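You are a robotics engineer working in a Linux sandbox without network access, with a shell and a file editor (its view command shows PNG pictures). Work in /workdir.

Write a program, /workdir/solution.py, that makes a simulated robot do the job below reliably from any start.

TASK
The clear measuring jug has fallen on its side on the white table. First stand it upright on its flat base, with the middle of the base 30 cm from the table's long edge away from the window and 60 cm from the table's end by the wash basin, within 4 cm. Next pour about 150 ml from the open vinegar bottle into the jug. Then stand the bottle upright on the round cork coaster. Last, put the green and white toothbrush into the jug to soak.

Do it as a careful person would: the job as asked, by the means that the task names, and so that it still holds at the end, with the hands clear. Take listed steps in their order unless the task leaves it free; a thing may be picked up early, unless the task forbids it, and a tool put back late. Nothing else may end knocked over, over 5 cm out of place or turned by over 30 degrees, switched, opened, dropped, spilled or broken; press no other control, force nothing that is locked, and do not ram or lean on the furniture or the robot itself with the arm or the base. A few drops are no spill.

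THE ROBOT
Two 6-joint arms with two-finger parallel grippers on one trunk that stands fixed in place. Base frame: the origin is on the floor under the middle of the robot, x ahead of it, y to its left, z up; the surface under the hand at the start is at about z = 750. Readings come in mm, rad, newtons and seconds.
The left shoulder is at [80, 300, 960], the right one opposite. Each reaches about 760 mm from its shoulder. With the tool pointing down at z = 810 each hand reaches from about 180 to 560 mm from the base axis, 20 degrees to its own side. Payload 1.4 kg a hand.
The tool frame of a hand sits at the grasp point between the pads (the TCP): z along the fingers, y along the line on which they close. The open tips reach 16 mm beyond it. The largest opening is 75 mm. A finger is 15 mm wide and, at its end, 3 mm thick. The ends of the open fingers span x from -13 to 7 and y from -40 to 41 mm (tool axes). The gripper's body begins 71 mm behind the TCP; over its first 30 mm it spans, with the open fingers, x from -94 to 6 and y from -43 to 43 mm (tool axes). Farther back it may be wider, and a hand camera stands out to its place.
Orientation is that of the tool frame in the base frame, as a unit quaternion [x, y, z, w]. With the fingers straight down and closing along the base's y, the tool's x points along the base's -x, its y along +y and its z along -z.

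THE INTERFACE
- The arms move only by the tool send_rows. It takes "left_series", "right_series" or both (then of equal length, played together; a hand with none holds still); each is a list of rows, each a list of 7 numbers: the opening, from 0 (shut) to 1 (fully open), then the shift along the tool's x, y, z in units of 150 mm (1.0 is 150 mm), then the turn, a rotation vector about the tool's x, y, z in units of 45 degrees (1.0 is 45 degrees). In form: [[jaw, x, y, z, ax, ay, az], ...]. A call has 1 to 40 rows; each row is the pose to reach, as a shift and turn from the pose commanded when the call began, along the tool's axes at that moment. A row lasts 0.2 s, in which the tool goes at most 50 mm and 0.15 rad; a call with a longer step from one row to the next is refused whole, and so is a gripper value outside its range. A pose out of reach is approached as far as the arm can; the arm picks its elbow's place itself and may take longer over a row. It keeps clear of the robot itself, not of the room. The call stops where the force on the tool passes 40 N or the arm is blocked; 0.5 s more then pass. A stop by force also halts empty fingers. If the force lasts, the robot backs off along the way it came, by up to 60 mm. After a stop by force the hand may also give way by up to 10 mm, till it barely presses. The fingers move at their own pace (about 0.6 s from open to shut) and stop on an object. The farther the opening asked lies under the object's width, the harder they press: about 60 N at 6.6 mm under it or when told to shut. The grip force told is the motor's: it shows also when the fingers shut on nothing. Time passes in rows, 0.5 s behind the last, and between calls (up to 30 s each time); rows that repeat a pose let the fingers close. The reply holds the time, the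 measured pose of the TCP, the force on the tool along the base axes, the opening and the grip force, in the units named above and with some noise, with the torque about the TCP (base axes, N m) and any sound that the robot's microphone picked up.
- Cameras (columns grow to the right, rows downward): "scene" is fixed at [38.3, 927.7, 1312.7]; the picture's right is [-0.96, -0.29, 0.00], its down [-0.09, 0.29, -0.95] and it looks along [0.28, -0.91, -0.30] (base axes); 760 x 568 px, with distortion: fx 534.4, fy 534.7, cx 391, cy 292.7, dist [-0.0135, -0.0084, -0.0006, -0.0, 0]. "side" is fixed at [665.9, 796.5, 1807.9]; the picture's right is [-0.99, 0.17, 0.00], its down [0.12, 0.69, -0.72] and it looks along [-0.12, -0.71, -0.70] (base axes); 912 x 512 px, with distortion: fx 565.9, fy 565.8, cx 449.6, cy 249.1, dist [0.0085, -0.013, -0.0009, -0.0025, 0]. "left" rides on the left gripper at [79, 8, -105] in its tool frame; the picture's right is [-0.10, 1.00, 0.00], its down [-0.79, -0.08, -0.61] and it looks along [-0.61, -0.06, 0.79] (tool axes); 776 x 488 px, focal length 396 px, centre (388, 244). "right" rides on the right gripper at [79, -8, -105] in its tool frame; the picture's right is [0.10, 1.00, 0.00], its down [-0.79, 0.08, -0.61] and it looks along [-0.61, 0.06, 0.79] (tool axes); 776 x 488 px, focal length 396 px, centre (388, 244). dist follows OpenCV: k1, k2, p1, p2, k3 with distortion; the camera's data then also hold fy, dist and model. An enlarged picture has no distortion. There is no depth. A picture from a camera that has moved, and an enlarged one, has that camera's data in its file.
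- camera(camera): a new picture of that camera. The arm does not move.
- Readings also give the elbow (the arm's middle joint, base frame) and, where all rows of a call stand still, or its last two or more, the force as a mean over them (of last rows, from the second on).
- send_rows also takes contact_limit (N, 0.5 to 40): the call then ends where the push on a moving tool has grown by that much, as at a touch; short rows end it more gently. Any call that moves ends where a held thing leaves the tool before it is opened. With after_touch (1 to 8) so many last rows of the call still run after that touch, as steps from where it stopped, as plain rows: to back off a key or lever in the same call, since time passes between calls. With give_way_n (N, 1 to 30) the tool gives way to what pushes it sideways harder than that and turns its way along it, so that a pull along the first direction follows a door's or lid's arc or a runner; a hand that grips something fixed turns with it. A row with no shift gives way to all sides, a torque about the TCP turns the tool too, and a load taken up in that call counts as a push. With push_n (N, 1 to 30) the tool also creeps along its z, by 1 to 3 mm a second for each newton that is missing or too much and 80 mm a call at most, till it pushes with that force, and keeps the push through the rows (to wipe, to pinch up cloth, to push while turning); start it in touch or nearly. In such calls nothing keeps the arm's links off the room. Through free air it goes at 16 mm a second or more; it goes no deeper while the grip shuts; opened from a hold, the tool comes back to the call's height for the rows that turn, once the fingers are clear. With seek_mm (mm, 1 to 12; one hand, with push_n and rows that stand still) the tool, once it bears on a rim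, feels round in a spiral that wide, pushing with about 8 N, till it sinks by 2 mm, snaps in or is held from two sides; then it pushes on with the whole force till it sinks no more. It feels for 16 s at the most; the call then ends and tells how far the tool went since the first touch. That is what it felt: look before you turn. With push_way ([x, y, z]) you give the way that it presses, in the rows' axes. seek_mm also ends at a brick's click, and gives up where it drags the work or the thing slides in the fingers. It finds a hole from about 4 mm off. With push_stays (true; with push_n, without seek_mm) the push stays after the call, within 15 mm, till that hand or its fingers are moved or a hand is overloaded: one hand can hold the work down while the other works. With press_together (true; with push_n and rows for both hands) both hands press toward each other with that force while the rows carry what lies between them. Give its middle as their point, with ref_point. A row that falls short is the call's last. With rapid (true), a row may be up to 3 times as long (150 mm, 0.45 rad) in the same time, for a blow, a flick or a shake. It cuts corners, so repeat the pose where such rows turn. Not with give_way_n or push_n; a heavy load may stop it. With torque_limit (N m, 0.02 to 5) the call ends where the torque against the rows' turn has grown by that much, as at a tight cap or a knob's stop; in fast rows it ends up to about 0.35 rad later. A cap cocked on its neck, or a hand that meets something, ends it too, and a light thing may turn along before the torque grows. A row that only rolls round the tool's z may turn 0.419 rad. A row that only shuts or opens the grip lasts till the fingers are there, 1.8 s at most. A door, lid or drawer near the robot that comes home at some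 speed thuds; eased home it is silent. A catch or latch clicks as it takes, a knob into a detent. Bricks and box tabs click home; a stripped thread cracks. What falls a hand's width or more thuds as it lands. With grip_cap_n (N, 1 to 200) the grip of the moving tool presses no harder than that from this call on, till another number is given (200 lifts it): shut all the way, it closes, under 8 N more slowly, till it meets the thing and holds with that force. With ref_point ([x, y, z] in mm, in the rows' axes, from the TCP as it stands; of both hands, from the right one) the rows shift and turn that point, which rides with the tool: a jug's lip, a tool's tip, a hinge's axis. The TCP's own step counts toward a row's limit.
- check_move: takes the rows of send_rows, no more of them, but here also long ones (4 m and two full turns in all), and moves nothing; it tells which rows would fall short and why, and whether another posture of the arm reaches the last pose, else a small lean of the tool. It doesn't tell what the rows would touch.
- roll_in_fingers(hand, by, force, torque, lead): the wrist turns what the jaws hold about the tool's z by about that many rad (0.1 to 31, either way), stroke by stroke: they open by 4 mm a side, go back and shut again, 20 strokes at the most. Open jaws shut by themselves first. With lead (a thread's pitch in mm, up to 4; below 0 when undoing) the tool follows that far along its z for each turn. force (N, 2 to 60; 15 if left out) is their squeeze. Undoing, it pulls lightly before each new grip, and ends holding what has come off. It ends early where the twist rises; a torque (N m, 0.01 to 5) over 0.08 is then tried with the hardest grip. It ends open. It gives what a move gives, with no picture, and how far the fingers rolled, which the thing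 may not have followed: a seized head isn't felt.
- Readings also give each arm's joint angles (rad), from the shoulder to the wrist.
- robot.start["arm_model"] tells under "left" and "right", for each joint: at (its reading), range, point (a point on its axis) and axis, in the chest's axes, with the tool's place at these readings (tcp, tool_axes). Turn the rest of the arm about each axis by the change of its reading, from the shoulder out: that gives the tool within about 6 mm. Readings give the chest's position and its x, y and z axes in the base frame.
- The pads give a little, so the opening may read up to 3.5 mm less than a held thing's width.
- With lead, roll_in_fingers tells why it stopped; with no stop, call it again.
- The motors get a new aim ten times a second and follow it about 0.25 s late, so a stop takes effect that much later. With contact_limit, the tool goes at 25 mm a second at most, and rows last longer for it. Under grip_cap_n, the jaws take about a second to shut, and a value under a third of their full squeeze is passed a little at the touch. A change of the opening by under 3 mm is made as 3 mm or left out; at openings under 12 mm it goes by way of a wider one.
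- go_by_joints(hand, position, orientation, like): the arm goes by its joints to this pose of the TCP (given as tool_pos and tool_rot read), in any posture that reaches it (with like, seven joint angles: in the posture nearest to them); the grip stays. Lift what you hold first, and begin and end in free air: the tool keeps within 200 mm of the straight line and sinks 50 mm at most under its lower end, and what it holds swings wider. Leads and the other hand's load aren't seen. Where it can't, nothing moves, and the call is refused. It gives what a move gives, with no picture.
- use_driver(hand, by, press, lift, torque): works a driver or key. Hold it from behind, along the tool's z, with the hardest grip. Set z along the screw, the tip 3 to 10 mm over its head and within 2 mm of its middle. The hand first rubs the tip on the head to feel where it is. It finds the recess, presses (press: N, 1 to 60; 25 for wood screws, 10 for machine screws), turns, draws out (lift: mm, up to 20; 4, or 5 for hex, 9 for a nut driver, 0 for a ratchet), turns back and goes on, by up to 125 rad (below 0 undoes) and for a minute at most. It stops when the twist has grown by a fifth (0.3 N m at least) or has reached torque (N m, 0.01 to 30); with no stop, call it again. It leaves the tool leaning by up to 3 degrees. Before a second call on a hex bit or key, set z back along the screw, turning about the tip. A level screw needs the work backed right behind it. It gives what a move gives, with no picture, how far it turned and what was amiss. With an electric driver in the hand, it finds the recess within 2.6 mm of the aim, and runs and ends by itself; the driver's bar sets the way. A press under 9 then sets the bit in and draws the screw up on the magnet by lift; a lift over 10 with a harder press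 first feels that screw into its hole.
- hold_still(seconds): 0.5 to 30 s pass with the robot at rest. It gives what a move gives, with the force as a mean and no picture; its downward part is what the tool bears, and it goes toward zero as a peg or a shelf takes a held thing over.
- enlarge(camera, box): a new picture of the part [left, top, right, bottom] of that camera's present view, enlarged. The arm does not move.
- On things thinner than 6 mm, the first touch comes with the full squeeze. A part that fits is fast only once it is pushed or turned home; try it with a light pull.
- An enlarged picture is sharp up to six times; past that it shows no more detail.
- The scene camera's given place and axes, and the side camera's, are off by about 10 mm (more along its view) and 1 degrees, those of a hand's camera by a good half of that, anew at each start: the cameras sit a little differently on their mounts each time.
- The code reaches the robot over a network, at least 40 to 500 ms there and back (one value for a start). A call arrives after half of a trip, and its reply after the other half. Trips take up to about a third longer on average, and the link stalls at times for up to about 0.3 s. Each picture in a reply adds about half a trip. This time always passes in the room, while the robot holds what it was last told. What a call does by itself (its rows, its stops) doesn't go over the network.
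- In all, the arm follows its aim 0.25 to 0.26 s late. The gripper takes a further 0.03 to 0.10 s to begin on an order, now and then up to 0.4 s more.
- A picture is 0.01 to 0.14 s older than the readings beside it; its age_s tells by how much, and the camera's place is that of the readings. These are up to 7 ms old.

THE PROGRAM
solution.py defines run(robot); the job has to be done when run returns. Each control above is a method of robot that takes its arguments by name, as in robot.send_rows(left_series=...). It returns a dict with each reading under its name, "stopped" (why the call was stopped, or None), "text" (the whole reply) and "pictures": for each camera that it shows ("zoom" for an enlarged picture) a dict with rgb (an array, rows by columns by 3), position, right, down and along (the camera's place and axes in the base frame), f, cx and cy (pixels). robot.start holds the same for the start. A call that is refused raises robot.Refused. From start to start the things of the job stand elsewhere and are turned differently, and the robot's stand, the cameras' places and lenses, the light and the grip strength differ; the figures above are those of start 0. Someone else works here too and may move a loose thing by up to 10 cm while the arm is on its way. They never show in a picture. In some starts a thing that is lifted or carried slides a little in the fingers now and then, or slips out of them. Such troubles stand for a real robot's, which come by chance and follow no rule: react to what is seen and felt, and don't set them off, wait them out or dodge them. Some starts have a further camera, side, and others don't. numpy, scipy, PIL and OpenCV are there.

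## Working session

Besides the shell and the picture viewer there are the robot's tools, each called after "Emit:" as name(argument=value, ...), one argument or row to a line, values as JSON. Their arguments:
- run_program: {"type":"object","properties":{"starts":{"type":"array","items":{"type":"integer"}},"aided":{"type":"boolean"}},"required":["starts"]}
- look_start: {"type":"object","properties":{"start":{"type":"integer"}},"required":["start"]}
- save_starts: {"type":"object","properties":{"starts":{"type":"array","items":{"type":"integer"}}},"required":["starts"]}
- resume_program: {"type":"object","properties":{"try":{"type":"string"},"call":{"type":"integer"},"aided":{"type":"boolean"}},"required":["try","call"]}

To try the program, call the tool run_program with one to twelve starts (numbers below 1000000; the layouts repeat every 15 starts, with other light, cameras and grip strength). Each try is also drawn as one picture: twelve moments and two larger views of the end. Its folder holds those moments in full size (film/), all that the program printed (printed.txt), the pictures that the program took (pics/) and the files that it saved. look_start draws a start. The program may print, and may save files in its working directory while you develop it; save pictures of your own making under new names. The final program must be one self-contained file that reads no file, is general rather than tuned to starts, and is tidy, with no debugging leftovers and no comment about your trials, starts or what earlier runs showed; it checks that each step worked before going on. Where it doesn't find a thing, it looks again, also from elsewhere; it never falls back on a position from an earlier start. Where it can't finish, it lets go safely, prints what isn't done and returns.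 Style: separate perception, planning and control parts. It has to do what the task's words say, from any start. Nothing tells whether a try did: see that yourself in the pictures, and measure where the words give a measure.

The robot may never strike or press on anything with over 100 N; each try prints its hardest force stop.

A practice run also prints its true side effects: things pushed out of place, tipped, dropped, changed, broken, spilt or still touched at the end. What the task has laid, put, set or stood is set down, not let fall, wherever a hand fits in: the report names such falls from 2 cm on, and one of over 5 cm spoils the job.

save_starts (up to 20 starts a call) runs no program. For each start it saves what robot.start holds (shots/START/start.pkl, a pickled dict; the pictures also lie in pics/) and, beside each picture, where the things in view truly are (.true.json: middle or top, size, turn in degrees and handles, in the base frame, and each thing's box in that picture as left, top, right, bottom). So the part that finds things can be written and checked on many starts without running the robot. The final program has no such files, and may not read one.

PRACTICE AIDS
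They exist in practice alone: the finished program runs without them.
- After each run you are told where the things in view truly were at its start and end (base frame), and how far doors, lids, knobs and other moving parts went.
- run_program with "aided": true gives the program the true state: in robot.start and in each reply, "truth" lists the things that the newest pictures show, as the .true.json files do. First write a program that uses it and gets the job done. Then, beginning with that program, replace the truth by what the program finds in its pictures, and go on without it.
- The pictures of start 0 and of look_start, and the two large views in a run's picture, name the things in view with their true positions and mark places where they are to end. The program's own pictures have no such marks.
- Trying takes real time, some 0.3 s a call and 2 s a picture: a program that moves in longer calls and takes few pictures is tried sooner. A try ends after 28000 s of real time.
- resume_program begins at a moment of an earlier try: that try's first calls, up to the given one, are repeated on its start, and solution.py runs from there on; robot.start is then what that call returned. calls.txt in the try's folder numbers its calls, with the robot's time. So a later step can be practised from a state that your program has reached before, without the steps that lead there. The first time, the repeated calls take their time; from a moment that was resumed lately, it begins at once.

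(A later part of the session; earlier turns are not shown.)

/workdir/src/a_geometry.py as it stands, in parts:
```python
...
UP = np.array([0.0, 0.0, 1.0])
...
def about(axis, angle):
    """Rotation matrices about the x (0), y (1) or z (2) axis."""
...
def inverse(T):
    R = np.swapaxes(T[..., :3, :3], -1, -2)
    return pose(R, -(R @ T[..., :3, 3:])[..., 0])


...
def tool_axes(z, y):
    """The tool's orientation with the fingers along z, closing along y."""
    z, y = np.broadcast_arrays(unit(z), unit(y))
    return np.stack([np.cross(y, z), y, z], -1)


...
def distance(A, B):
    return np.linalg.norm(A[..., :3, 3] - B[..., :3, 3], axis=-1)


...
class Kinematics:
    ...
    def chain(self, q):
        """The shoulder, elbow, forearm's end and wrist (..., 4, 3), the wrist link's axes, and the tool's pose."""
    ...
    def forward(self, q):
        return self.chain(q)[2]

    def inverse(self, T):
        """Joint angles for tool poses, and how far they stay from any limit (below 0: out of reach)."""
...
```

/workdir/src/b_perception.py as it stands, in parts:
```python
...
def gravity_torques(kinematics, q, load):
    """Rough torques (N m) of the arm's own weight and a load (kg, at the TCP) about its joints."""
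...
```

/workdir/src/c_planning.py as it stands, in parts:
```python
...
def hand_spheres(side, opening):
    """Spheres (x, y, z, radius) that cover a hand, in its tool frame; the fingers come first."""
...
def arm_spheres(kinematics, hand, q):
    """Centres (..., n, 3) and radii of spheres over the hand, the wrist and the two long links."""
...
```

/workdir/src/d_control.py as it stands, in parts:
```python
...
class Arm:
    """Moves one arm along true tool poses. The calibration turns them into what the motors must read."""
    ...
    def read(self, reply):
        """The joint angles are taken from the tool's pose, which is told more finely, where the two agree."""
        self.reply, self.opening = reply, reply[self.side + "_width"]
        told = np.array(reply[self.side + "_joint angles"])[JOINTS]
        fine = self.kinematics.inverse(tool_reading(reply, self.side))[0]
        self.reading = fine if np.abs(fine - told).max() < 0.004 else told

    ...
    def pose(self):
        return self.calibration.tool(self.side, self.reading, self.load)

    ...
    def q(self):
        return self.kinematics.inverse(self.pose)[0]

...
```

```bash
cd /workdir && cat > dev/s7.py <<'EOF'
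exec(open('/workdir/dev/t3.py').read().split("if __name__")[0])
np.set_printoptions(precision=2)
S=pickle.load(open('runs/015_start0/sends.pkl','rb')); q={}; cq={}
def gap(ql,qr):
    (a,ra),(b,rb)=[arm_spheres(cal.kinematics[s],hand_spheres(s,75),x) for s,x in (('left',ql),('right',qr))]
    d=np.linalg.norm(a[:,None]-b[None],axis=-1)-ra[:,None]-rb; i,j=np.unravel_index(d.argmin(),d.shape); return round(d.min()),int(i),int(j)
print(len(hand_spheres('left',75)))
for run in ['015_start0','015_start1','015_start2','015_start10']:
  S=pickle.load(open(f'runs/{run}/sends.pkl','rb')); q={}; cq={}; print(run)
  for n,side,load,q0,c0,C,q1,out,F,M,op in S:
    o='left' if side=='right' else 'right'
    if o in q:
        f=lambda a,b:gap(a,b) if side=='left' else gap(b,a)
        g=min(f(c,q[o]) for c in C); gc=min(f(c,cq[o]) for c in C)
        if out and 'meet' in out or min(g[0],gc[0])<60: print(n,side,len(C),'vs measured',g,'vs commanded',gc,'end',f(q1,q[o]),f(q1,cq[o]),(out or '')[:8], C[-1], q[o])
    q[side]=q1; cq[side]=C[-1]
k=cal.kinematics['left']
for r in (400,450,500,550,600):
    T=pose(about(1,0.2)@tool_axes([1,0,0],[0,1,0]),k.base*[1,1,0]+[r,0,950]); qq=k.inverse(T)[0]
    s=(gravity_torques(k,qq,0)-gravity_torques(k,qq,0.68))/Arm.STIFFNESS
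    points,link,T=k.chain(qq); lev=((T[None,:3,3]-points[:3])*np.cross(link[:,1],UP)).sum(-1)
    print(r,distance(k.forward(qq+s),T),lev,9.81e-3*0.68*(lev**2/Arm.STIFFNESS[1:4]).sum())
EOF
python3 dev/s7.py
```

```text
68
015_start0
114 left 16 vs measured (47, 67, 68) vs commanded (15, 67, 18) end (64, 75, 37) (36, 75, 37)  [0.36 0.57 0.96 1.36 1.23 1.5 ] [ 1.07  0.18  1.95 -0.07  1.4  -0.07]
115 left 1 vs measured (64, 75, 37) vs commanded (36, 75, 37) end (64, 33, 18) (36, 75, 37)  [0.36 0.57 0.97 1.36 1.22 1.49] [ 1.07  0.18  1.95 -0.07  1.4  -0.07]
118 left 10 vs measured (64, 75, 37) vs commanded (37, 75, 37) end (123, 19, 1) (114, 21, 0)  [-0.18  0.65  1.28  1.38  0.56  1.24] [ 1.07  0.18  1.95 -0.07  1.4  -0.07]
122 left 13 vs measured (41, 67, 41) vs commanded (-7, 67, 37) end (43, 67, 41) (-5, 67, 37)  [ 0.06 -0.65  2.12  1.22  1.5   1.87] [ 1.07  0.18  1.95 -0.07  1.4  -0.07]
123 left 1 vs measured (43, 67, 41) vs commanded (-5, 67, 37) end (43, 67, 41) (-5, 67, 37)  [ 0.05 -0.64  2.12  1.21  1.49  1.87] [ 1.07  0.18  1.95 -0.07  1.4  -0.07]
126 left 19 vs measured (45, 67, 41) vs commanded (-3, 67, 37) end (159, 14, 68) (133, 14, 37)  [-0.02 -0.29  1.29  1.29  1.56 -0.03] [ 1.07  0.18  1.95 -0.07  1.4  -0.07]
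142 right 26 vs measured (52, 0, 37) vs commanded (55, 0, 37) end (115, 0, 68) (119, 0, 68) stopped  [ 1.04  0.82  1.3  -0.54  1.37 -0.08] [-0.01 -0.29  1.29  1.29  1.56 -0.01]
146 right 12 vs measured (5, 2, 41) vs commanded (8, 2, 41) end (54, 0, 68) (58, 0, 68) stopped  [ 1.04  0.71  1.08 -0.06  1.37 -0.08] [-0.01 -0.29  1.29  1.29  1.56 -0.01]
150 right 10 vs measured (21, 2, 40) vs commanded (24, 2, 40) end (49, 0, 68) (52, 0, 68) stopped  [ 1.05  0.63  1.1   0.2   1.38 -0.07] [-0.01 -0.29  1.29  1.29  1.56 -0.01]
153 right 9 vs measured (27, 0, 40) vs commanded (30, 0, 40) end (37, 2, 68) (40, 2, 68)  [ 1.05  0.68  0.95  0.46  1.37 -0.07] [-0.01 -0.29  1.29  1.29  1.56 -0.01]
154 left 20 vs measured (38, 7, 68) vs commanded (17, 67, 18) end (47, 75, 37) (30, 75, 37)  [-0.18  0.68  1.12  1.36  0.65  1.15] [ 1.05  0.72  0.98  0.54  1.39 -0.07]
155 left 1 vs measured (47, 75, 37) vs commanded (30, 75, 37) end (46, 75, 37) (29, 75, 37)  [-0.18  0.66  1.15  1.33  0.65  1.16] [ 1.05  0.72  0.98  0.54  1.39 -0.07]
158 left 8 vs measured (49, 75, 37) vs commanded (31, 75, 37) end (66, 26, 1) (71, 67, 1)  [-0.37  0.45  1.75  0.66  0.36  1.28] [ 1.05  0.72  0.98  0.54  1.39 -0.07]
162 left 30 vs measured (43, 29, 68) vs commanded (9, 26, 68) end (57, 1, 57) (45, 18, 36)  [ 0.57 -0.86  2.08  1.37  1.71  1.61] [ 1.05  0.72  0.98  0.54  1.39 -0.07]
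163 left 1 vs measured (57, 1, 57) vs commanded (45, 18, 36) end (57, 1, 57) (43, 18, 36)  [ 0.59 -0.85  2.07  1.36  1.71  1.64] [ 1.05  0.72  0.98  0.54  1.39 -0.07]
166 left 20 vs measured (34, 0, 68) vs commanded (14, 0, 68) end (34, 2, 68) (26, 0, 40)  [-0.02 -0.29  1.3   1.29  1.55 -0.02] [ 1.05  0.72  0.98  0.54  1.39 -0.07]
168 right 18 vs measured (21, 0, 40) vs commanded (23, 0, 40) end (112, 0, 68) (113, 0, 68) stopped  [ 1.04  0.83  1.28 -0.53  1.36 -0.09] [-0.01 -0.29  1.3   1.28  1.55 -0.  ]
172 right 12 vs measured (1, 2, 41) vs commanded (2, 2, 41) end (51, 0, 68) (53, 0, 68) stopped  [ 1.04  0.73  1.06 -0.05  1.36 -0.09] [-0.01 -0.29  1.3   1.28  1.55 -0.  ]
175 right 10 vs measured (17, 2, 40) vs commanded (20, 2, 40) end (41, 2, 68) (44, 2, 68)  [ 1.05  0.64  1.08  0.21  1.37 -0.07] [-0.01 -0.29  1.3   1.28  1.55 -0.  ]
177 left 21 vs measured (39, 2, 68) vs commanded (5, 67, 37) end (46, 75, 37) (20, 74, 37) row 21 ( [-0.14  0.68  1.08  1.31  0.66  1.12] [ 1.05  0.69  1.12  0.31  1.38 -0.07]
181 left 6 vs measured (41, 75, 37) vs commanded (21, 74, 37) end (45, 75, 37) (21, 74, 37) row 3 (r [-0.18  0.7   1.11  1.38  0.63  1.32] [ 1.05  0.69  1.12  0.31  1.38 -0.07]
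185 left 6 vs measured (41, 75, 37) vs commanded (22, 74, 37) end (45, 75, 37) (21, 74, 37) row 2 (r [-0.18  0.7   1.11  1.38  0.63  1.32] [ 1.05  0.69  1.12  0.31  1.38 -0.07]
189 left 6 vs measured (41, 75, 37) vs commanded (22, 74, 37) end (45, 75, 37) (21, 74, 37) row 2 (r [-0.18  0.7   1.11  1.38  0.63  1.32] [ 1.05  0.69  1.12  0.31  1.38 -0.07]
190 left 7 vs measured (44, 75, 37) vs commanded (22, 74, 37) end (46, 75, 37) (28, 75, 37)  [-0.2   0.7   0.97  1.48  0.66  1.08] [ 1.05  0.69  1.12  0.31  1.38 -0.07]
194 left 6 vs measured (40, 75, 37) vs commanded (23, 75, 37) end (43, 75, 37) (25, 75, 37) row 4 (r [-0.17  0.7   1.11  1.38  0.63  1.32] [ 1.05  0.69  1.12  0.31  1.38 -0.07]
197 left 4 vs measured (43, 75, 37) vs commanded (24, 75, 37) end (43, 75, 37) (24, 75, 37)  [-0.17  0.68  1.11  1.38  0.63  1.32] [ 1.05  0.69  1.12  0.31  1.38 -0.07]
198 left 1 vs measured (43, 75, 37) vs commanded (24, 75, 37) end (43, 75, 37) (24, 75, 37) row 1 (r [-0.18  0.69  1.11  1.38  0.64  1.31] [ 1.05  0.69  1.12  0.31  1.38 -0.07]
201 left 13 vs measured (42, 75, 37) vs commanded (25, 75, 37) end (43, 75, 37) (24, 75, 37) row 1 (r [-0.51  0.95  1.13  1.45  0.33  1.92] [ 1.05  0.69  1.12  0.31  1.38 -0.07]
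202 left 6 vs measured (42, 75, 37) vs commanded (24, 75, 37) end (46, 75, 37) (29, 75, 37)  [-0.22  0.72  1.02  1.49  0.65  1.24] [ 1.05  0.69  1.12  0.31  1.38 -0.07]
205 left 4 vs measured (44, 75, 37) vs commanded (24, 75, 37) end (45, 75, 37) (25, 75, 37)  [-0.17  0.68  1.11  1.38  0.63  1.32] [ 1.05  0.69  1.12  0.31  1.38 -0.07]
206 left 1 vs measured (45, 75, 37) vs commanded (25, 75, 37) end (46, 75, 37) (25, 75, 37)  [-0.17  0.67  1.13  1.37  0.63  1.32] [ 1.05  0.69  1.12  0.31  1.38 -0.07]
209 left 13 vs measured (45, 75, 37) vs commanded (26, 75, 37) end (90, 75, 37) (82, 75, 20)  [-0.51  0.95  1.12  1.45  0.33  1.92] [ 1.05  0.69  1.12  0.31  1.38 -0.07]
213 left 29 vs measured (40, 1, 68) vs commanded (6, 20, 68) end (64, 1, 59) (44, 18, 36)  [ 0.53 -0.85  2.08  1.36  1.7   1.58] [ 1.05  0.69  1.12  0.31  1.38 -0.07]
214 left 1 vs measured (64, 1, 59) vs commanded (44, 18, 36) end (65, 1, 59) (45, 18, 36)  [ 0.54 -0.85  2.06  1.37  1.69  1.59] [ 1.05  0.69  1.12  0.31  1.38 -0.07]
217 left 17 vs measured (44, 2, 68) vs commanded (23, 0, 40) end (45, 2, 68) (26, 0, 40)  [-0.02 -0.29  1.3   1.29  1.55 -0.02] [ 1.05  0.69  1.12  0.31  1.38 -0.07]
218 right 22 vs measured (25, 0, 40) vs commanded (22, 0, 40) end (203, 79, 20) (203, 79, 20)  [ 0.89  0.45  2.15 -1.07  0.87 -0.1 ] [-0.02 -0.3   1.28  1.29  1.55 -0.02]
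258 left 16 vs measured (37, 75, 37) vs commanded (7, 75, 37) end (44, 75, 37) (13, 75, 37)  [0.41 0.64 0.83 1.37 1.37 1.54] [ 1.06  0.23  1.88 -0.05  1.4  -0.07]
259 left 1 vs measured (44, 75, 37) vs commanded (13, 75, 37) end (44, 75, 37) (12, 75, 37)  [0.42 0.61 0.85 1.36 1.37 1.54] [ 1.06  0.23  1.88 -0.05  1.4  -0.07]
262 left 11 vs measured (44, 75, 37) vs commanded (14, 75, 37) end (106, 19, 1) (98, 21, 0)  [-0.18  0.65  1.28  1.39  0.56  1.23] [ 1.06  0.23  1.88 -0.05  1.4  -0.07]
266 left 14 vs measured (43, 19, 25) vs commanded (8, 67, 37) end (50, 19, 22) (20, 67, 37)  [-0.03 -0.81  2.24  1.16  1.4   1.78] [ 1.06  0.23  1.88 -0.05  1.4  -0.07]
267 left 1 vs measured (50, 19, 22) vs commanded (20, 67, 37) end (51, 19, 22) (21, 67, 37)  [-0.04 -0.81  2.23  1.17  1.38  1.76] [ 1.06  0.23  1.88 -0.05  1.4  -0.07]
270 left 19 vs measured (52, 19, 22) vs commanded (22, 67, 37) end (148, 14, 68) (120, 10, 37)  [-0.01 -0.29  1.28  1.29  1.55 -0.03] [ 1.06  0.23  1.88 -0.05  1.4  -0.07]
015_start1
225 right 11 vs measured (59, 16, 19) vs commanded (73, 14, 19) end (59, 16, 20) (73, 15, 21)  [0.5  0.75 1.12 0.79 0.63 1.55] [ 0.06  0.48  1.79 -0.56  0.65 -0.32]
226 right 1 vs measured (59, 16, 20) vs commanded (73, 15, 21) end (59, 16, 20) (73, 15, 21)  [0.5  0.74 1.12 0.8  0.64 1.56] [ 0.06  0.48  1.79 -0.56  0.65 -0.32]
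229 right 11 vs measured (54, 17, 37) vs commanded (63, 18, 68) end (65, 72, 33) (69, 72, 33)  [0.97 0.53 1.09 0.93 1.46 1.24] [ 0.06  0.48  1.79 -0.56  0.65 -0.32]
245 right 20 vs measured (45, 18, 0) vs commanded (48, 17, 2) end (47, 18, 0) (48, 18, 7)  [ 0.86  0.54  1.    0.92  1.4  -1.97] [ 0.06  0.48  1.79 -0.56  0.65 -0.32]
246 right 1 vs measured (47, 18, 0) vs commanded (48, 18, 7) end (47, 18, 0) (48, 18, 7)  [ 0.86  0.56  0.99  0.92  1.41 -1.96] [ 0.06  0.48  1.79 -0.56  0.65 -0.32]
249 right 30 vs measured (47, 18, 0) vs commanded (48, 18, 7) end (66, 72, 33) (70, 72, 33)  [0.97 0.53 1.12 0.93 1.46 1.26] [ 0.06  0.48  1.79 -0.56  0.65 -0.32]
265 right 20 vs measured (45, 18, 0) vs commanded (48, 17, 2) end (48, 18, 0) (49, 18, 7)  [ 0.86  0.54  1.    0.92  1.4  -1.97] [ 0.06  0.48  1.79 -0.56  0.65 -0.32]
266 right 1 vs measured (48, 18, 0) vs commanded (49, 18, 7) end (48, 18, 0) (49, 18, 7)  [ 0.86  0.56  0.99  0.92  1.41 -1.96] [ 0.06  0.48  1.79 -0.56  0.65 -0.32]
269 right 30 vs measured (48, 18, 0) vs commanded (49, 18, 7) end (65, 72, 33) (69, 72, 33)  [0.97 0.53 1.11 0.92 1.46 1.26] [ 0.06  0.48  1.79 -0.56  0.65 -0.32]
285 right 20 vs measured (45, 18, 0) vs commanded (48, 17, 2) end (48, 18, 0) (49, 18, 4)  [ 0.86  0.54  1.    0.92  1.4  -1.97] [ 0.06  0.48  1.79 -0.56  0.65 -0.32]
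286 right 1 vs measured (48, 18, 0) vs commanded (49, 18, 4) end (48, 18, 0) (49, 18, 4)  [ 0.86  0.55  0.99  0.92  1.4  -1.96] [ 0.06  0.48  1.79 -0.56  0.65 -0.32]
289 right 30 vs measured (48, 18, 0) vs commanded (50, 18, 7) end (63, 72, 29) (66, 72, 33)  [0.97 0.53 1.11 0.92 1.46 1.26] [ 0.06  0.48  1.79 -0.56  0.65 -0.32]
015_start2
85 left 6 vs measured (60, 14, 19) vs commanded (59, 14, 19) end (59, 14, 19) (58, 14, 19)  [0.63 0.11 2.09 0.12 2.06 0.55] [0.33 0.13 2.06 0.15 0.98 0.76]
124 right 26 vs measured (47, 71, 18) vs commanded (51, 78, 68) end (43, 71, 18) (49, 71, 18)  [ 1.29  1.18  0.78 -0.02  1.98 -1.6 ] [-0.67  0.35  2.26 -0.66  0.76 -0.37]
125 right 1 vs measured (43, 71, 18) vs commanded (49, 71, 18) end (43, 71, 18) (49, 71, 18)  [ 1.29  1.17  0.77 -0.01  1.98 -1.6 ] [-0.67  0.35  2.26 -0.66  0.76 -0.37]
130 left 9 vs measured (42, 71, 18) vs commanded (42, 71, 18) end (36, 71, 18) (37, 71, 18)  [-0.69  0.38  2.26 -0.79  0.7  -0.42] [ 1.29  1.17  0.77 -0.01  1.98 -1.6 ]
131 left 11 vs measured (39, 71, 18) vs commanded (39, 71, 18) end (35, 71, 18) (36, 71, 18)  [-0.69  0.43  2.26 -0.84  0.7  -0.41] [ 1.29  1.17  0.77 -0.01  1.98 -1.6 ]
132 left 12 vs measured (35, 71, 18) vs commanded (35, 71, 18) end (35, 71, 18) (36, 71, 18)  [-0.69  0.46  2.29 -0.73  0.73 -0.42] [ 1.29  1.17  0.77 -0.01  1.98 -1.6 ]
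133 left 5 vs measured (35, 71, 18) vs commanded (35, 71, 18) end (35, 71, 18) (35, 71, 18)  [-0.69  0.46  2.29 -0.73  0.73 -0.42] [ 1.29  1.17  0.77 -0.01  1.98 -1.6 ]
134 left 9 vs measured (35, 71, 18) vs commanded (35, 71, 18) end (54, 71, 18) (54, 71, 18)  [-0.81  0.31  2.39 -0.61  0.63 -0.52] [ 1.29  1.17  0.77 -0.01  1.98 -1.6 ]
135 left 6 vs measured (56, 71, 18) vs commanded (56, 71, 18) end (64, 78, 68) (64, 78, 68)  [-0.89  0.23  2.42 -0.48  0.58 -0.6 ] [ 1.29  1.17  0.77 -0.01  1.98 -1.6 ]
015_start10
110 right 24 vs measured (46, 19, 0) vs commanded (46, 68, 75) end (48, 19, 0) (48, 68, 75)  [0.17 0.8  1.   1.16 0.58 1.83] [ 1.07  0.52  1.44  1.03  2.55 -1.73]
111 right 1 vs measured (48, 19, 0) vs commanded (48, 68, 75) end (48, 19, 0) (49, 68, 75)  [0.16 0.78 1.   1.15 0.59 1.83] [ 1.07  0.52  1.44  1.03  2.55 -1.73]
114 right 6 vs measured (43, 29, 1) vs commanded (23, 26, 0) end (41, 29, 1) (22, 26, 0)  [0.12 0.43 1.37 1.02 0.49 1.87] [ 1.07  0.52  1.44  1.03  2.55 -1.73]
115 right 1 vs measured (41, 29, 1) vs commanded (22, 26, 0) end (39, 29, 1) (21, 26, 0)  [0.13 0.44 1.37 1.01 0.5  1.87] [ 1.07  0.52  1.44  1.03  2.55 -1.73]
118 right 14 vs measured (42, 33, 1) vs commanded (26, 29, 0) end (89, 68, 0) (100, 68, 0)  [-0.69 -0.28  2.35  1.41  0.64  1.66] [ 1.07  0.52  1.44  1.03  2.55 -1.73]
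123 right 24 vs measured (35, 68, 18) vs commanded (27, 68, 18) end (47, 70, 68) (48, 70, 68)  [ 1.   -0.69  2.28  1.37  1.85 -0.57] [ 1.07  0.52  1.44  1.03  2.55 -1.73]
124 right 24 vs measured (45, 70, 68) vs commanded (46, 70, 68) end (69, 68, 19) (83, 68, 19)  [ 1.87 -0.55  2.46  1.41  2.48 -2.  ] [ 1.07  0.52  1.44  1.03  2.55 -1.73]
128 right 20 vs measured (44, 70, 19) vs commanded (42, 70, 19) end (64, 70, 19) (53, 70, 19)  [ 1.37 -0.59  1.5   1.15  1.78 -1.68] [ 1.07  0.52  1.44  1.03  2.55 -1.73]
129 right 20 vs measured (43, 70, 20) vs commanded (22, 67, 37) end (62, 33, 37) (50, 33, 37)  [ 0.31  0.53  0.96  1.43  1.54 -0.98] [ 1.07  0.52  1.44  1.03  2.55 -1.73]
130 right 1 vs measured (62, 33, 37) vs commanded (50, 33, 37) end (62, 33, 37) (51, 33, 37)  [ 0.32  0.52  0.95  1.42  1.54 -0.98] [ 1.07  0.52  1.44  1.03  2.55 -1.73]
133 right 26 vs measured (42, 68, 67) vs commanded (32, 68, 67) end (65, 67, 67) (59, 33, 67)  [0.17 0.49 1.16 1.24 1.23 1.5 ] [ 1.07  0.52  1.44  1.03  2.55 -1.73]
134 right 1 vs measured (65, 67, 67) vs commanded (59, 33, 67) end (65, 67, 67) (59, 33, 67)  [0.16 0.48 1.17 1.24 1.23 1.49] [ 1.07  0.52  1.44  1.03  2.55 -1.73]
137 right 20 vs measured (37, 68, 67) vs commanded (14, 68, 67) end (46, 67, 19) (35, 67, 20)  [ 0.46 -0.11  1.25  1.08  1.42  0.01] [ 1.07  0.52  1.44  1.03  2.55 -1.73]
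138 right 20 vs measured (36, 70, 20) vs commanded (25, 68, 19) end (40, 70, 20) (38, 70, 20)  [ 0.92 -0.61  1.62  1.17  1.44 -1.67] [ 1.07  0.52  1.44  1.03  2.55 -1.73]
139 right 1 vs measured (40, 70, 20) vs commanded (38, 70, 20) end (41, 70, 20) (38, 70, 20)  [ 0.92 -0.61  1.62  1.16  1.45 -1.66] [ 1.07  0.52  1.44  1.03  2.55 -1.73]
142 right 28 vs measured (41, 70, 20) vs commanded (34, 70, 1) end (117, 71, 20) (112, 71, 20)  [ 0.77 -0.79  1.75  1.27  1.11  1.2 ] [ 1.07  0.52  1.44  1.03  2.55 -1.73]
146 right 18 vs measured (43, 68, 67) vs commanded (30, 68, 67) end (50, 68, 67) (50, 68, 67)  [0.13 0.64 1.36 0.93 0.56 1.03] [ 1.07  0.52  1.44  1.03  2.55 -1.73]
147 right 1 vs measured (50, 68, 67) vs commanded (50, 68, 67) end (49, 68, 67) (49, 68, 67)  [0.13 0.62 1.36 0.92 0.57 1.02] [ 1.07  0.52  1.44  1.03  2.55 -1.73]
150 right 21 vs measured (39, 67, 0) vs commanded (21, 67, 0) end (63, 70, 37) (57, 70, 37)  [ 0.99 -0.78  1.96  1.17  1.38  1.33] [ 1.07  0.52  1.44  1.03  2.55 -1.73]
151 right 1 vs measured (63, 70, 37) vs commanded (57, 70, 37) end (63, 70, 37) (57, 70, 37)  [ 0.99 -0.78  1.96  1.16  1.38  1.34] [ 1.07  0.52  1.44  1.03  2.55 -1.73]
154 right 23 vs measured (40, 68, 32) vs commanded (26, 68, 37) end (150, 68, 37) (150, 68, 41)  [-0.39 -0.52  2.03  1.29  1.57 -1.42] [ 1.07  0.52  1.44  1.03  2.55 -1.73]
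158 right 23 vs measured (64, 68, 67) vs commanded (53, 68, 67) end (66, 68, 67) (55, 68, 67)  [-0.14 -0.29  1.82  1.41  1.53  1.12] [ 1.07  0.52  1.44  1.03  2.55 -1.73]
159 right 1 vs measured (66, 68, 67) vs commanded (55, 68, 67) end (66, 68, 67) (55, 68, 67)  [-0.15 -0.3   1.83  1.41  1.53  1.11] [ 1.07  0.52  1.44  1.03  2.55 -1.73]
162 right 23 vs measured (68, 68, 67) vs commanded (57, 68, 67) end (169, 68, 75) (159, 68, 75)  [-0.22  0.3   1.29  1.26  1.58 -1.27] [ 1.07  0.52  1.44  1.03  2.55 -1.73]
166 right 29 vs measured (44, 68, 67) vs commanded (29, 68, 67) end (49, 68, 67) (35, 68, 67)  [ 0.04 -0.14  1.76  1.    1.61  1.78] [ 1.07  0.52  1.44  1.03  2.55 -1.73]
167 right 1 vs measured (49, 68, 67) vs commanded (35, 68, 67) end (50, 68, 67) (36, 68, 67)  [ 0.03 -0.13  1.75  1.    1.62  1.76] [ 1.07  0.52  1.44  1.03  2.55 -1.73]
< truncated lines 95-106 >
...1.73]
198 right 21 vs measured (36, 68, 67) vs commanded (12, 68, 67) end (44, 67, 19) (36, 67, 20)  [ 0.45 -0.08  1.23  1.08  1.41  0.05] [ 1.07  0.52  1.44  1.03  2.55 -1.73]
199 right 21 vs measured (36, 70, 20) vs commanded (25, 68, 19) end (40, 70, 20) (38, 70, 20)  [ 0.92 -0.61  1.62  1.17  1.44 -1.67] [ 1.07  0.52  1.44  1.03  2.55 -1.73]
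200 right 1 vs measured (40, 70, 20) vs commanded (38, 70, 20) end (41, 70, 20) (39, 70, 20)  [ 0.92 -0.61  1.62  1.16  1.44 -1.67] [ 1.07  0.52  1.44  1.03  2.55 -1.73]
203 right 28 vs measured (42, 70, 20) vs commanded (34, 70, 1) end (116, 71, 20) (110, 71, 20)  [ 0.77 -0.79  1.75  1.27  1.11  1.2 ] [ 1.07  0.52  1.44  1.03  2.55 -1.73]
207 right 18 vs measured (42, 68, 67) vs commanded (29, 68, 67) end (50, 68, 67) (51, 68, 67)  [0.12 0.64 1.36 0.92 0.56 1.03] [ 1.07  0.52  1.44  1.03  2.55 -1.73]
208 right 1 vs measured (50, 68, 67) vs commanded (51, 68, 67) end (50, 68, 67) (50, 68, 67)  [0.13 0.63 1.35 0.93 0.57 1.02] [ 1.07  0.52  1.44  1.03  2.55 -1.73]
211 right 24 vs measured (40, 68, 67) vs commanded (27, 68, 67) end (60, 70, 37) (54, 70, 37)  [ 0.99 -0.78  1.96  1.17  1.38  1.34] [ 1.07  0.52  1.44  1.03  2.55 -1.73]
212 right 1 vs measured (60, 70, 37) vs commanded (54, 70, 37) end (61, 70, 37) (55, 70, 37)  [ 1.   -0.78  1.96  1.15  1.38  1.34] [ 1.07  0.52  1.44  1.03  2.55 -1.73]
215 right 23 vs measured (47, 68, 37) vs commanded (36, 68, 37) end (151, 68, 37) (151, 68, 41)  [-0.4  -0.52  2.04  1.29  1.57 -1.43] [ 1.07  0.52  1.44  1.03  2.55 -1.73]
219 right 23 vs measured (64, 68, 67) vs commanded (53, 68, 67) end (66, 68, 67) (55, 68, 67)  [-0.15 -0.29  1.82  1.41  1.53  1.12] [ 1.07  0.52  1.44  1.03  2.55 -1.73]
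220 right 1 vs measured (66, 68, 67) vs commanded (55, 68, 67) end (66, 68, 67) (55, 68, 67)  [-0.15 -0.3   1.83  1.41  1.53  1.1 ] [ 1.07  0.52  1.44  1.03  2.55 -1.73]
223 right 23 vs measured (68, 68, 67) vs commanded (57, 68, 67) end (170, 68, 75) (159, 68, 75)  [-0.22  0.3   1.28  1.26  1.58 -1.27] [ 1.07  0.52  1.44  1.03  2.55 -1.73]
227 right 29 vs measured (45, 68, 67) vs commanded (29, 68, 67) end (49, 68, 67) (35, 68, 67)  [ 0.04 -0.14  1.76  1.01  1.62  1.78] [ 1.07  0.52  1.44  1.03  2.55 -1.73]
228 right 1 vs measured (49, 68, 67) vs commanded (35, 68, 67) end (50, 68, 67) (36, 68, 67)  [ 0.03 -0.14  1.76  1.    1.61  1.77] [ 1.07  0.52  1.44  1.03  2.55 -1.73]
233 right 13 vs measured (48, 19, 0) vs commanded (37, 68, 67) end (48, 19, 0) (50, 68, 75)  [0.16 0.8  1.   1.17 0.58 1.82] [ 1.07  0.52  1.44  1.03  2.55 -1.73]
234 right 1 vs measured (48, 19, 0) vs commanded (50, 68, 75) end (49, 19, 0) (50, 68, 75)  [0.15 0.78 1.01 1.17 0.59 1.81] [ 1.07  0.52  1.44  1.03  2.55 -1.73]
237 right 6 vs measured (44, 29, 1) vs commanded (25, 26, 0) end (41, 29, 1) (24, 26, 0)  [0.12 0.44 1.36 1.03 0.48 1.85] [ 1.07  0.52  1.44  1.03  2.55 -1.73]
238 right 1 vs measured (41, 29, 1) vs commanded (24, 26, 0) end (41, 29, 1) (24, 26, 0)  [0.12 0.45 1.36 1.05 0.5  1.85] [ 1.07  0.52  1.44  1.03  2.55 -1.73]
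241 right 13 vs measured (40, 68, 0) vs commanded (28, 29, 0) end (89, 68, 0) (100, 68, 0)  [-0.7  -0.27  2.35  1.41  0.62  1.66] [ 1.07  0.52  1.44  1.03  2.55 -1.73]
245 right 32 vs measured (40, 68, 37) vs commanded (42, 68, 37) end (82, 68, 18) (79, 68, 18)  [ 0.62 -0.88  2.15  1.36  1.48 -0.13] [ 1.07  0.52  1.44  1.03  2.55 -1.73]
246 right 32 vs measured (59, 68, 7) vs commanded (62, 68, 67) end (68, 68, 19) (82, 68, 19)  [ 1.87 -0.55  2.46  1.41  2.48 -2.  ] [ 1.07  0.52  1.44  1.03  2.55 -1.73]
250 right 20 vs measured (44, 70, 19) vs commanded (42, 70, 19) end (62, 70, 19) (51, 70, 19)  [ 1.37 -0.58  1.49  1.15  1.79 -1.68] [ 1.07  0.52  1.44  1.03  2.55 -1.73]
251 right 20 vs measured (44, 70, 20) vs commanded (22, 67, 37) end (61, 33, 37) (51, 33, 37)  [ 0.31  0.53  0.96  1.43  1.54 -0.98] [ 1.07  0.52  1.44  1.03  2.55 -1.73]
252 right 1 vs measured (61, 33, 37) vs commanded (51, 33, 37) end (62, 33, 37) (51, 33, 37)  [ 0.31  0.52  0.96  1.42  1.54 -0.99] [ 1.07  0.52  1.44  1.03  2.55 -1.73]
255 right 26 vs measured (42, 68, 67) vs commanded (33, 68, 67) end (65, 67, 67) (60, 33, 67)  [0.17 0.5  1.16 1.25 1.22 1.5 ] [ 1.07  0.52  1.44  1.03  2.55 -1.73]
259 right 12 vs measured (41, 23, 1) vs commanded (31, 22, 0) end (43, 26, 1) (34, 22, 0)  [0.12 0.74 1.09 1.39 0.38 1.85] [ 1.07  0.52  1.44  1.03  2.55 -1.73]
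260 right 1 vs measured (43, 26, 1) vs commanded (34, 22, 0) end (44, 26, 1) (34, 22, 0)  [0.12 0.74 1.09 1.41 0.4  1.84] [ 1.07  0.52  1.44  1.03  2.55 -1.73]
263 right 19 vs measured (39, 70, 1) vs commanded (25, 70, 1) end (116, 71, 20) (111, 71, 20)  [ 0.77 -0.78  1.74  1.26  1.12  1.19] [ 1.07  0.52  1.44  1.03  2.55 -1.73]
267 right 18 vs measured (43, 68, 67) vs commanded (31, 68, 67) end (51, 68, 67) (52, 68, 67)  [0.12 0.64 1.36 0.93 0.56 1.02] [ 1.07  0.52  1.44  1.03  2.55 -1.73]
268 right 1 vs measured (51, 68, 67) vs commanded (52, 68, 67) end (51, 68, 67) (51, 68, 67)  [0.13 0.63 1.35 0.93 0.57 1.01] [ 1.07  0.52  1.44  1.03  2.55 -1.73]
271 right 22 vs measured (44, 29, 0) vs commanded (33, 67, 0) end (64, 70, 37) (57, 70, 37)  [ 0.99 -0.77  1.95  1.17  1.38  1.34] [ 1.07  0.52  1.44  1.03  2.55 -1.73]
272 right 1 vs measured (64, 70, 37) vs commanded (57, 70, 37) end (63, 70, 37) (57, 70, 37)  [ 0.98 -0.77  1.94  1.17  1.37  1.33] [ 1.07  0.52  1.44  1.03  2.55 -1.73]
275 right 23 vs measured (40, 68, 32) vs commanded (26, 68, 37) end (150, 68, 37) (151, 68, 41)  [-0.4  -0.51  2.03  1.29  1.57 -1.43] [ 1.07  0.52  1.44  1.03  2.55 -1.73]
279 right 23 vs measured (65, 68, 67) vs commanded (53, 68, 67) end (66, 68, 67) (55, 68, 67)  [-0.15 -0.29  1.81  1.41  1.53  1.12] [ 1.07  0.52  1.44  1.03  2.55 -1.73]
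280 right 1 vs measured (66, 68, 67) vs commanded (55, 68, 67) end (66, 68, 67) (56, 68, 67)  [-0.16 -0.29  1.82  1.41  1.53  1.11] [ 1.07  0.52  1.44  1.03  2.55 -1.73]
283 right 23 vs measured (68, 68, 67) vs commanded (57, 68, 67) end (170, 68, 75) (159, 68, 75)  [-0.22  0.3   1.28  1.26  1.58 -1.27] [ 1.07  0.52  1.44  1.03  2.55 -1.73]
287 right 29 vs measured (45, 68, 67) vs commanded (30, 68, 67) end (50, 68, 67) (35, 68, 67)  [ 0.04 -0.14  1.75  1.01  1.61  1.77] [ 1.07  0.52  1.44  1.03  2.55 -1.73]
288 right 1 vs measured (50, 68, 67) vs commanded (35, 68, 67) end (50, 68, 67) (36, 68, 67)  [ 0.03 -0.14  1.75  1.    1.61  1.76] [ 1.07  0.52  1.44  1.03  2.55 -1.73]
293 right 13 vs measured (48, 19, 0) vs commanded (37, 68, 67) end (49, 19, 0) (51, 68, 75)  [0.16 0.8  1.   1.17 0.58 1.82] [ 1.07  0.52  1.44  1.03  2.55 -1.73]
294 right 1 vs measured (49, 19, 0) vs commanded (51, 68, 75) end (50, 19, 0) (51, 68, 75)  [0.15 0.78 1.02 1.16 0.59 1.81] [ 1.07  0.52  1.44  1.03  2.55 -1.73]
297 right 6 vs measured (44, 29, 1) vs commanded (26, 26, 0) end (41, 29, 1) (24, 26, 0)  [0.12 0.44 1.36 1.04 0.48 1.85] [ 1.07  0.52  1.44  1.03  2.55 -1.73]
298 right 1 vs measured (41, 29, 1) vs commanded (24, 26, 0) end (40, 29, 1) (23, 26, 0)  [0.12 0.45 1.35 1.05 0.5  1.84] [ 1.07  0.52  1.44  1.03  2.55 -1.73]
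301 right 13 vs measured (40, 68, 0) vs commanded (27, 29, 0) end (87, 68, 0) (99, 68, 0)  [-0.7  -0.27  2.35  1.41  0.62  1.66] [ 1.07  0.52  1.44  1.03  2.55 -1.73]
305 right 32 vs measured (40, 68, 37) vs commanded (41, 68, 37) end (82, 68, 18) (79, 68, 18)  [ 0.62 -0.88  2.15  1.35  1.47 -0.12] [ 1.07  0.52  1.44  1.03  2.55 -1.73]
306 right 32 vs measured (59, 68, 7) vs commanded (62, 68, 67) end (68, 68, 19) (82, 68, 19)  [ 1.87 -0.55  2.46  1.41  2.48 -2.01] [ 1.07  0.52  1.44  1.03  2.55 -1.73]
310 right 19 vs measured (45, 70, 19) vs commanded (43, 70, 19) end (52, 70, 19) (40, 70, 19)  [ 1.32 -0.52  1.44  1.15  1.81 -1.64] [ 1.07  0.52  1.44  1.03  2.55 -1.73]
311 right 19 vs measured (43, 70, 20) vs commanded (22, 67, 37) end (63, 33, 37) (51, 33, 37)  [ 0.31  0.53  0.95  1.43  1.54 -0.98] [ 1.07  0.52  1.44  1.03  2.55 -1.73]
312 right 1 vs measured (63, 33, 37) vs commanded (51, 33, 37) end (63, 33, 37) (51, 33, 37)  [ 0.31  0.51  0.96  1.42  1.54 -0.98] [ 1.07  0.52  1.44  1.03  2.55 -1.73]
315 right 26 vs measured (42, 68, 67) vs commanded (33, 68, 67) end (66, 67, 67) (60, 33, 67)  [0.17 0.5  1.15 1.25 1.22 1.5 ] [ 1.07  0.52  1.44  1.03  2.55 -1.73]
319 right 12 vs measured (41, 23, 1) vs commanded (31, 21, 0) end (43, 26, 1) (33, 22, 0)  [0.12 0.74 1.09 1.4  0.38 1.85] [ 1.07  0.52  1.44  1.03  2.55 -1.73]
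320 right 1 vs measured (43, 26, 1) vs commanded (33, 22, 0) end (44, 26, 1) (34, 22, 0)  [0.11 0.73 1.11 1.39 0.39 1.84] [ 1.07  0.52  1.44  1.03  2.55 -1.73]
323 right 19 vs measured (38, 70, 1) vs commanded (25, 70, 1) end (115, 71, 20) (109, 71, 20)  [ 0.77 -0.78  1.74  1.26  1.12  1.19] [ 1.07  0.52  1.44  1.03  2.55 -1.73]
327 right 18 vs measured (43, 68, 67) vs commanded (30, 68, 67) end (51, 68, 67) (51, 68, 67)  [0.12 0.64 1.35 0.93 0.56 1.02] [ 1.07  0.52  1.44  1.03  2.55 -1.73]
328 right 1 vs measured (51, 68, 67) vs commanded (51, 68, 67) end (51, 68, 67) (51, 68, 67)  [0.13 0.63 1.35 0.94 0.57 1.01] [ 1.07  0.52  1.44  1.03  2.55 -1.73]
331 right 22 vs measured (44, 29, 0) vs commanded (34, 67, 0) end (63, 70, 37) (57, 70, 37)  [ 0.99 -0.77  1.95  1.17  1.38  1.34] [ 1.07  0.52  1.44  1.03  2.55 -1.73]
332 right 1 vs measured (63, 70, 37) vs commanded (57, 70, 37) end (64, 70, 37) (57, 70, 37)  [ 0.99 -0.77  1.94  1.18  1.37  1.34] [ 1.07  0.52  1.44  1.03  2.55 -1.73]
335 right 23 vs measured (41, 68, 32) vs commanded (26, 68, 37) end (151, 68, 37) (151, 68, 41)  [-0.4  -0.51  2.03  1.29  1.57 -1.43] [ 1.07  0.52  1.44  1.03  2.55 -1.73]
339 right 23 vs measured (65, 68, 67) vs commanded (54, 68, 67) end (66, 68, 67) (55, 68, 67)  [-0.15 -0.29  1.81  1.41  1.53  1.12] [ 1.07  0.52  1.44  1.03  2.55 -1.73]
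340 right 1 vs measured (66, 68, 67) vs commanded (55, 68, 67) end (66, 68, 67) (55, 68, 67)  [-0.16 -0.29  1.82  1.41  1.53  1.11] [ 1.07  0.52  1.44  1.03  2.55 -1.73]
343 right 23 vs measured (68, 68, 67) vs commanded (57, 68, 67) end (169, 68, 75) (159, 68, 75)  [-0.22  0.3   1.28  1.26  1.58 -1.27] [ 1.07  0.52  1.44  1.03  2.55 -1.73]
347 right 29 vs measured (45, 68, 67) vs commanded (30, 68, 67) end (50, 68, 67) (35, 68, 67)  [ 0.04 -0.14  1.75  1.01  1.61  1.77] [ 1.07  0.52  1.44  1.03  2.55 -1.73]
348 right 1 vs measured (50, 68, 67) vs commanded (35, 68, 67) end (50, 68, 67) (36, 68, 67)  [ 0.03 -0.13  1.75  1.01  1.62  1.76] [ 1.07  0.52  1.44  1.03  2.55 -1.73]
353 right 13 vs measured (48, 19, 0) vs commanded (38, 68, 67) end (49, 19, 0) (50, 68, 75)  [0.16 0.8  1.   1.17 0.58 1.81] [ 1.07  0.52  1.44  1.03  2.55 -1.73]
354 right 1 vs measured (49, 19, 0) vs commanded (50, 68, 75) end (50, 19, 0) (50, 68, 75)  [0.15 0.78 1.   1.17 0.59 1.81] [ 1.07  0.52  1.44  1.03  2.55 -1.73]
357 right 6 vs measured (44, 33, 1) vs commanded (26, 26, 0) end (41, 29, 1) (24, 26, 0)  [0.12 0.44 1.36 1.04 0.48 1.85] [ 1.07  0.52  1.44  1.03  2.55 -1.73]
358 right 1 vs measured (41, 29, 1) vs commanded (24, 26, 0) end (41, 29, 1) (24, 26, 0)  [0.12 0.44 1.37 1.04 0.49 1.85] [ 1.07  0.52  1.44  1.03  2.55 -1.73]
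361 right 13 vs measured (40, 68, 0) vs commanded (27, 29, 0) end (89, 68, 0) (100, 68, 0)  [-0.7  -0.27  2.34  1.41  0.62  1.66] [ 1.07  0.52  1.44  1.03  2.55 -1.73]
365 right 32 vs measured (41, 68, 37) vs commanded (42, 68, 37) end (84, 68, 18) (81, 68, 18)  [ 0.62 -0.88  2.14  1.36  1.48 -0.13] [ 1.07  0.52  1.44  1.03  2.55 -1.73]
366 right 32 vs measured (59, 68, 7) vs commanded (62, 68, 67) end (68, 68, 19) (82, 68, 19)  [ 1.87 -0.55  2.46  1.41  2.48 -2.01] [ 1.07  0.52  1.44  1.03  2.55 -1.73]
370 right 19 vs measured (45, 70, 19) vs commanded (43, 70, 19) end (54, 70, 19) (42, 70, 19)  [ 1.32 -0.52  1.44  1.16  1.81 -1.64] [ 1.07  0.52  1.44  1.03  2.55 -1.73]
371 right 19 vs measured (43, 70, 20) vs commanded (23, 67, 37) end (63, 33, 37) (53, 33, 37)  [ 0.31  0.53  0.96  1.43  1.54 -0.98] [ 1.07  0.52  1.44  1.03  2.55 -1.73]
372 right 1 vs measured (63, 33, 37) vs commanded (53, 33, 37) end (63, 33, 37) (53, 33, 37)  [ 0.31  0.52  0.95  1.43  1.54 -0.99] [ 1.07  0.52  1.44  1.03  2.55 -1.73]
375 right 26 vs measured (43, 68, 67) vs commanded (33, 68, 67) end (65, 67, 67) (60, 33, 67)  [0.17 0.5  1.15 1.25 1.22 1.5 ] [ 1.07  0.52  1.44  1.03  2.55 -1.73]
379 right 12 vs measured (41, 23, 1) vs commanded (31, 21, 0) end (43, 26, 1) (33, 21, 0)  [0.12 0.74 1.09 1.4  0.38 1.84] [ 1.07  0.52  1.44  1.03  2.55 -1.73]
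380 right 1 vs measured (43, 26, 1) vs commanded (33, 21, 0) end (43, 26, 1) (33, 21, 0)  [0.12 0.73 1.09 1.4  0.39 1.83] [ 1.07  0.52  1.44  1.03  2.55 -1.73]
383 right 19 vs measured (39, 70, 1) vs commanded (25, 70, 1) end (117, 71, 20) (111, 71, 20)  [ 0.77 -0.78  1.74  1.26  1.12  1.19] [ 1.07  0.52  1.44  1.03  2.55 -1.73]
387 right 18 vs measured (43, 70, 0) vs commanded (30, 70, 1) end (52, 68, 67) (53, 68, 67)  [0.13 0.64 1.35 0.93 0.56 1.02] [ 1.07  0.52  1.44  1.03  2.55 -1.73]
388 right 1 vs measured (52, 68, 67) vs commanded (53, 68, 67) end (52, 68, 67) (53, 68, 67)  [0.12 0.63 1.36 0.93 0.57 1.02] [ 1.07  0.52  1.44  1.03  2.55 -1.73]
391 right 22 vs measured (46, 29, 0) vs commanded (34, 67, 0) end (62, 70, 37) (56, 70, 37)  [ 0.99 -0.77  1.95  1.17  1.38  1.34] [ 1.07  0.52  1.44  1.03  2.55 -1.73]
392 right 1 vs measured (62, 70, 37) vs commanded (56, 70, 37) end (63, 70, 37) (56, 70, 37)  [ 0.98 -0.77  1.95  1.17  1.37  1.33] [ 1.07  0.52  1.44  1.03  2.55 -1.73]
395 right 23 vs measured (40, 68, 32) vs commanded (26, 68, 37) end (152, 68, 37) (152, 68, 41)  [-0.4  -0.51  2.03  1.29  1.57 -1.43] [ 1.07  0.52  1.44  1.03  2.55 -1.73]
399 right 23 vs measured (65, 68, 67) vs commanded (54, 68, 67) end (66, 68, 67) (55, 68, 67)  [-0.15 -0.29  1.81  1.41  1.53  1.12] [ 1.07  0.52  1.44  1.03  2.55 -1.73]
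400 right 1 vs measured (66, 68, 67) vs commanded (55, 68, 67) end (67, 68, 67) (56, 68, 67)  [-0.15 -0.29  1.82  1.42  1.53  1.11] [ 1.07  0.52  1.44  1.03  2.55 -1.73]
403 right 23 vs measured (69, 68, 67) vs commanded (58, 68, 67) end (169, 68, 75) (159, 68, 75)  [-0.22  0.3   1.28  1.26  1.58 -1.27] [ 1.07  0.52  1.44  1.03  2.55 -1.73]
407 right 29 vs measured (45, 68, 67) vs commanded (30, 68, 67) end (51, 68, 67) (37, 68, 67)  [ 0.04 -0.14  1.75  1.01  1.61  1.77] [ 1.07  0.52  1.44  1.03  2.55 -1.73]
408 right 1 vs measured (51, 68, 67) vs commanded (37, 68, 67) end (52, 68, 67) (38, 68, 67)  [ 0.03 -0.14  1.75  1.01  1.62  1.76] [ 1.07  0.52  1.44  1.03  2.55 -1.73]
411 right 19 vs measured (43, 68, 67) vs commanded (23, 68, 67) end (130, 68, 19) (116, 68, 21)  [ 0.   -0.29  1.27  1.29  1.54 -0.08] [ 1.07  0.52  1.44  1.03  2.55 -1.73]
400 64.11588292885932 [380.   401.06 226.67] 59.72692479675881
450 67.42014855735174 [430.   401.76 226.67] 63.15088193451881
500 71.58790463523377 [480.   409.71 226.67] 67.48263360574367
550 76.4378512855596 [530.   421.77 226.67] 72.52964062472117
600 81.86399366159719 [580.   436.18 226.67] 78.18826112503801
```

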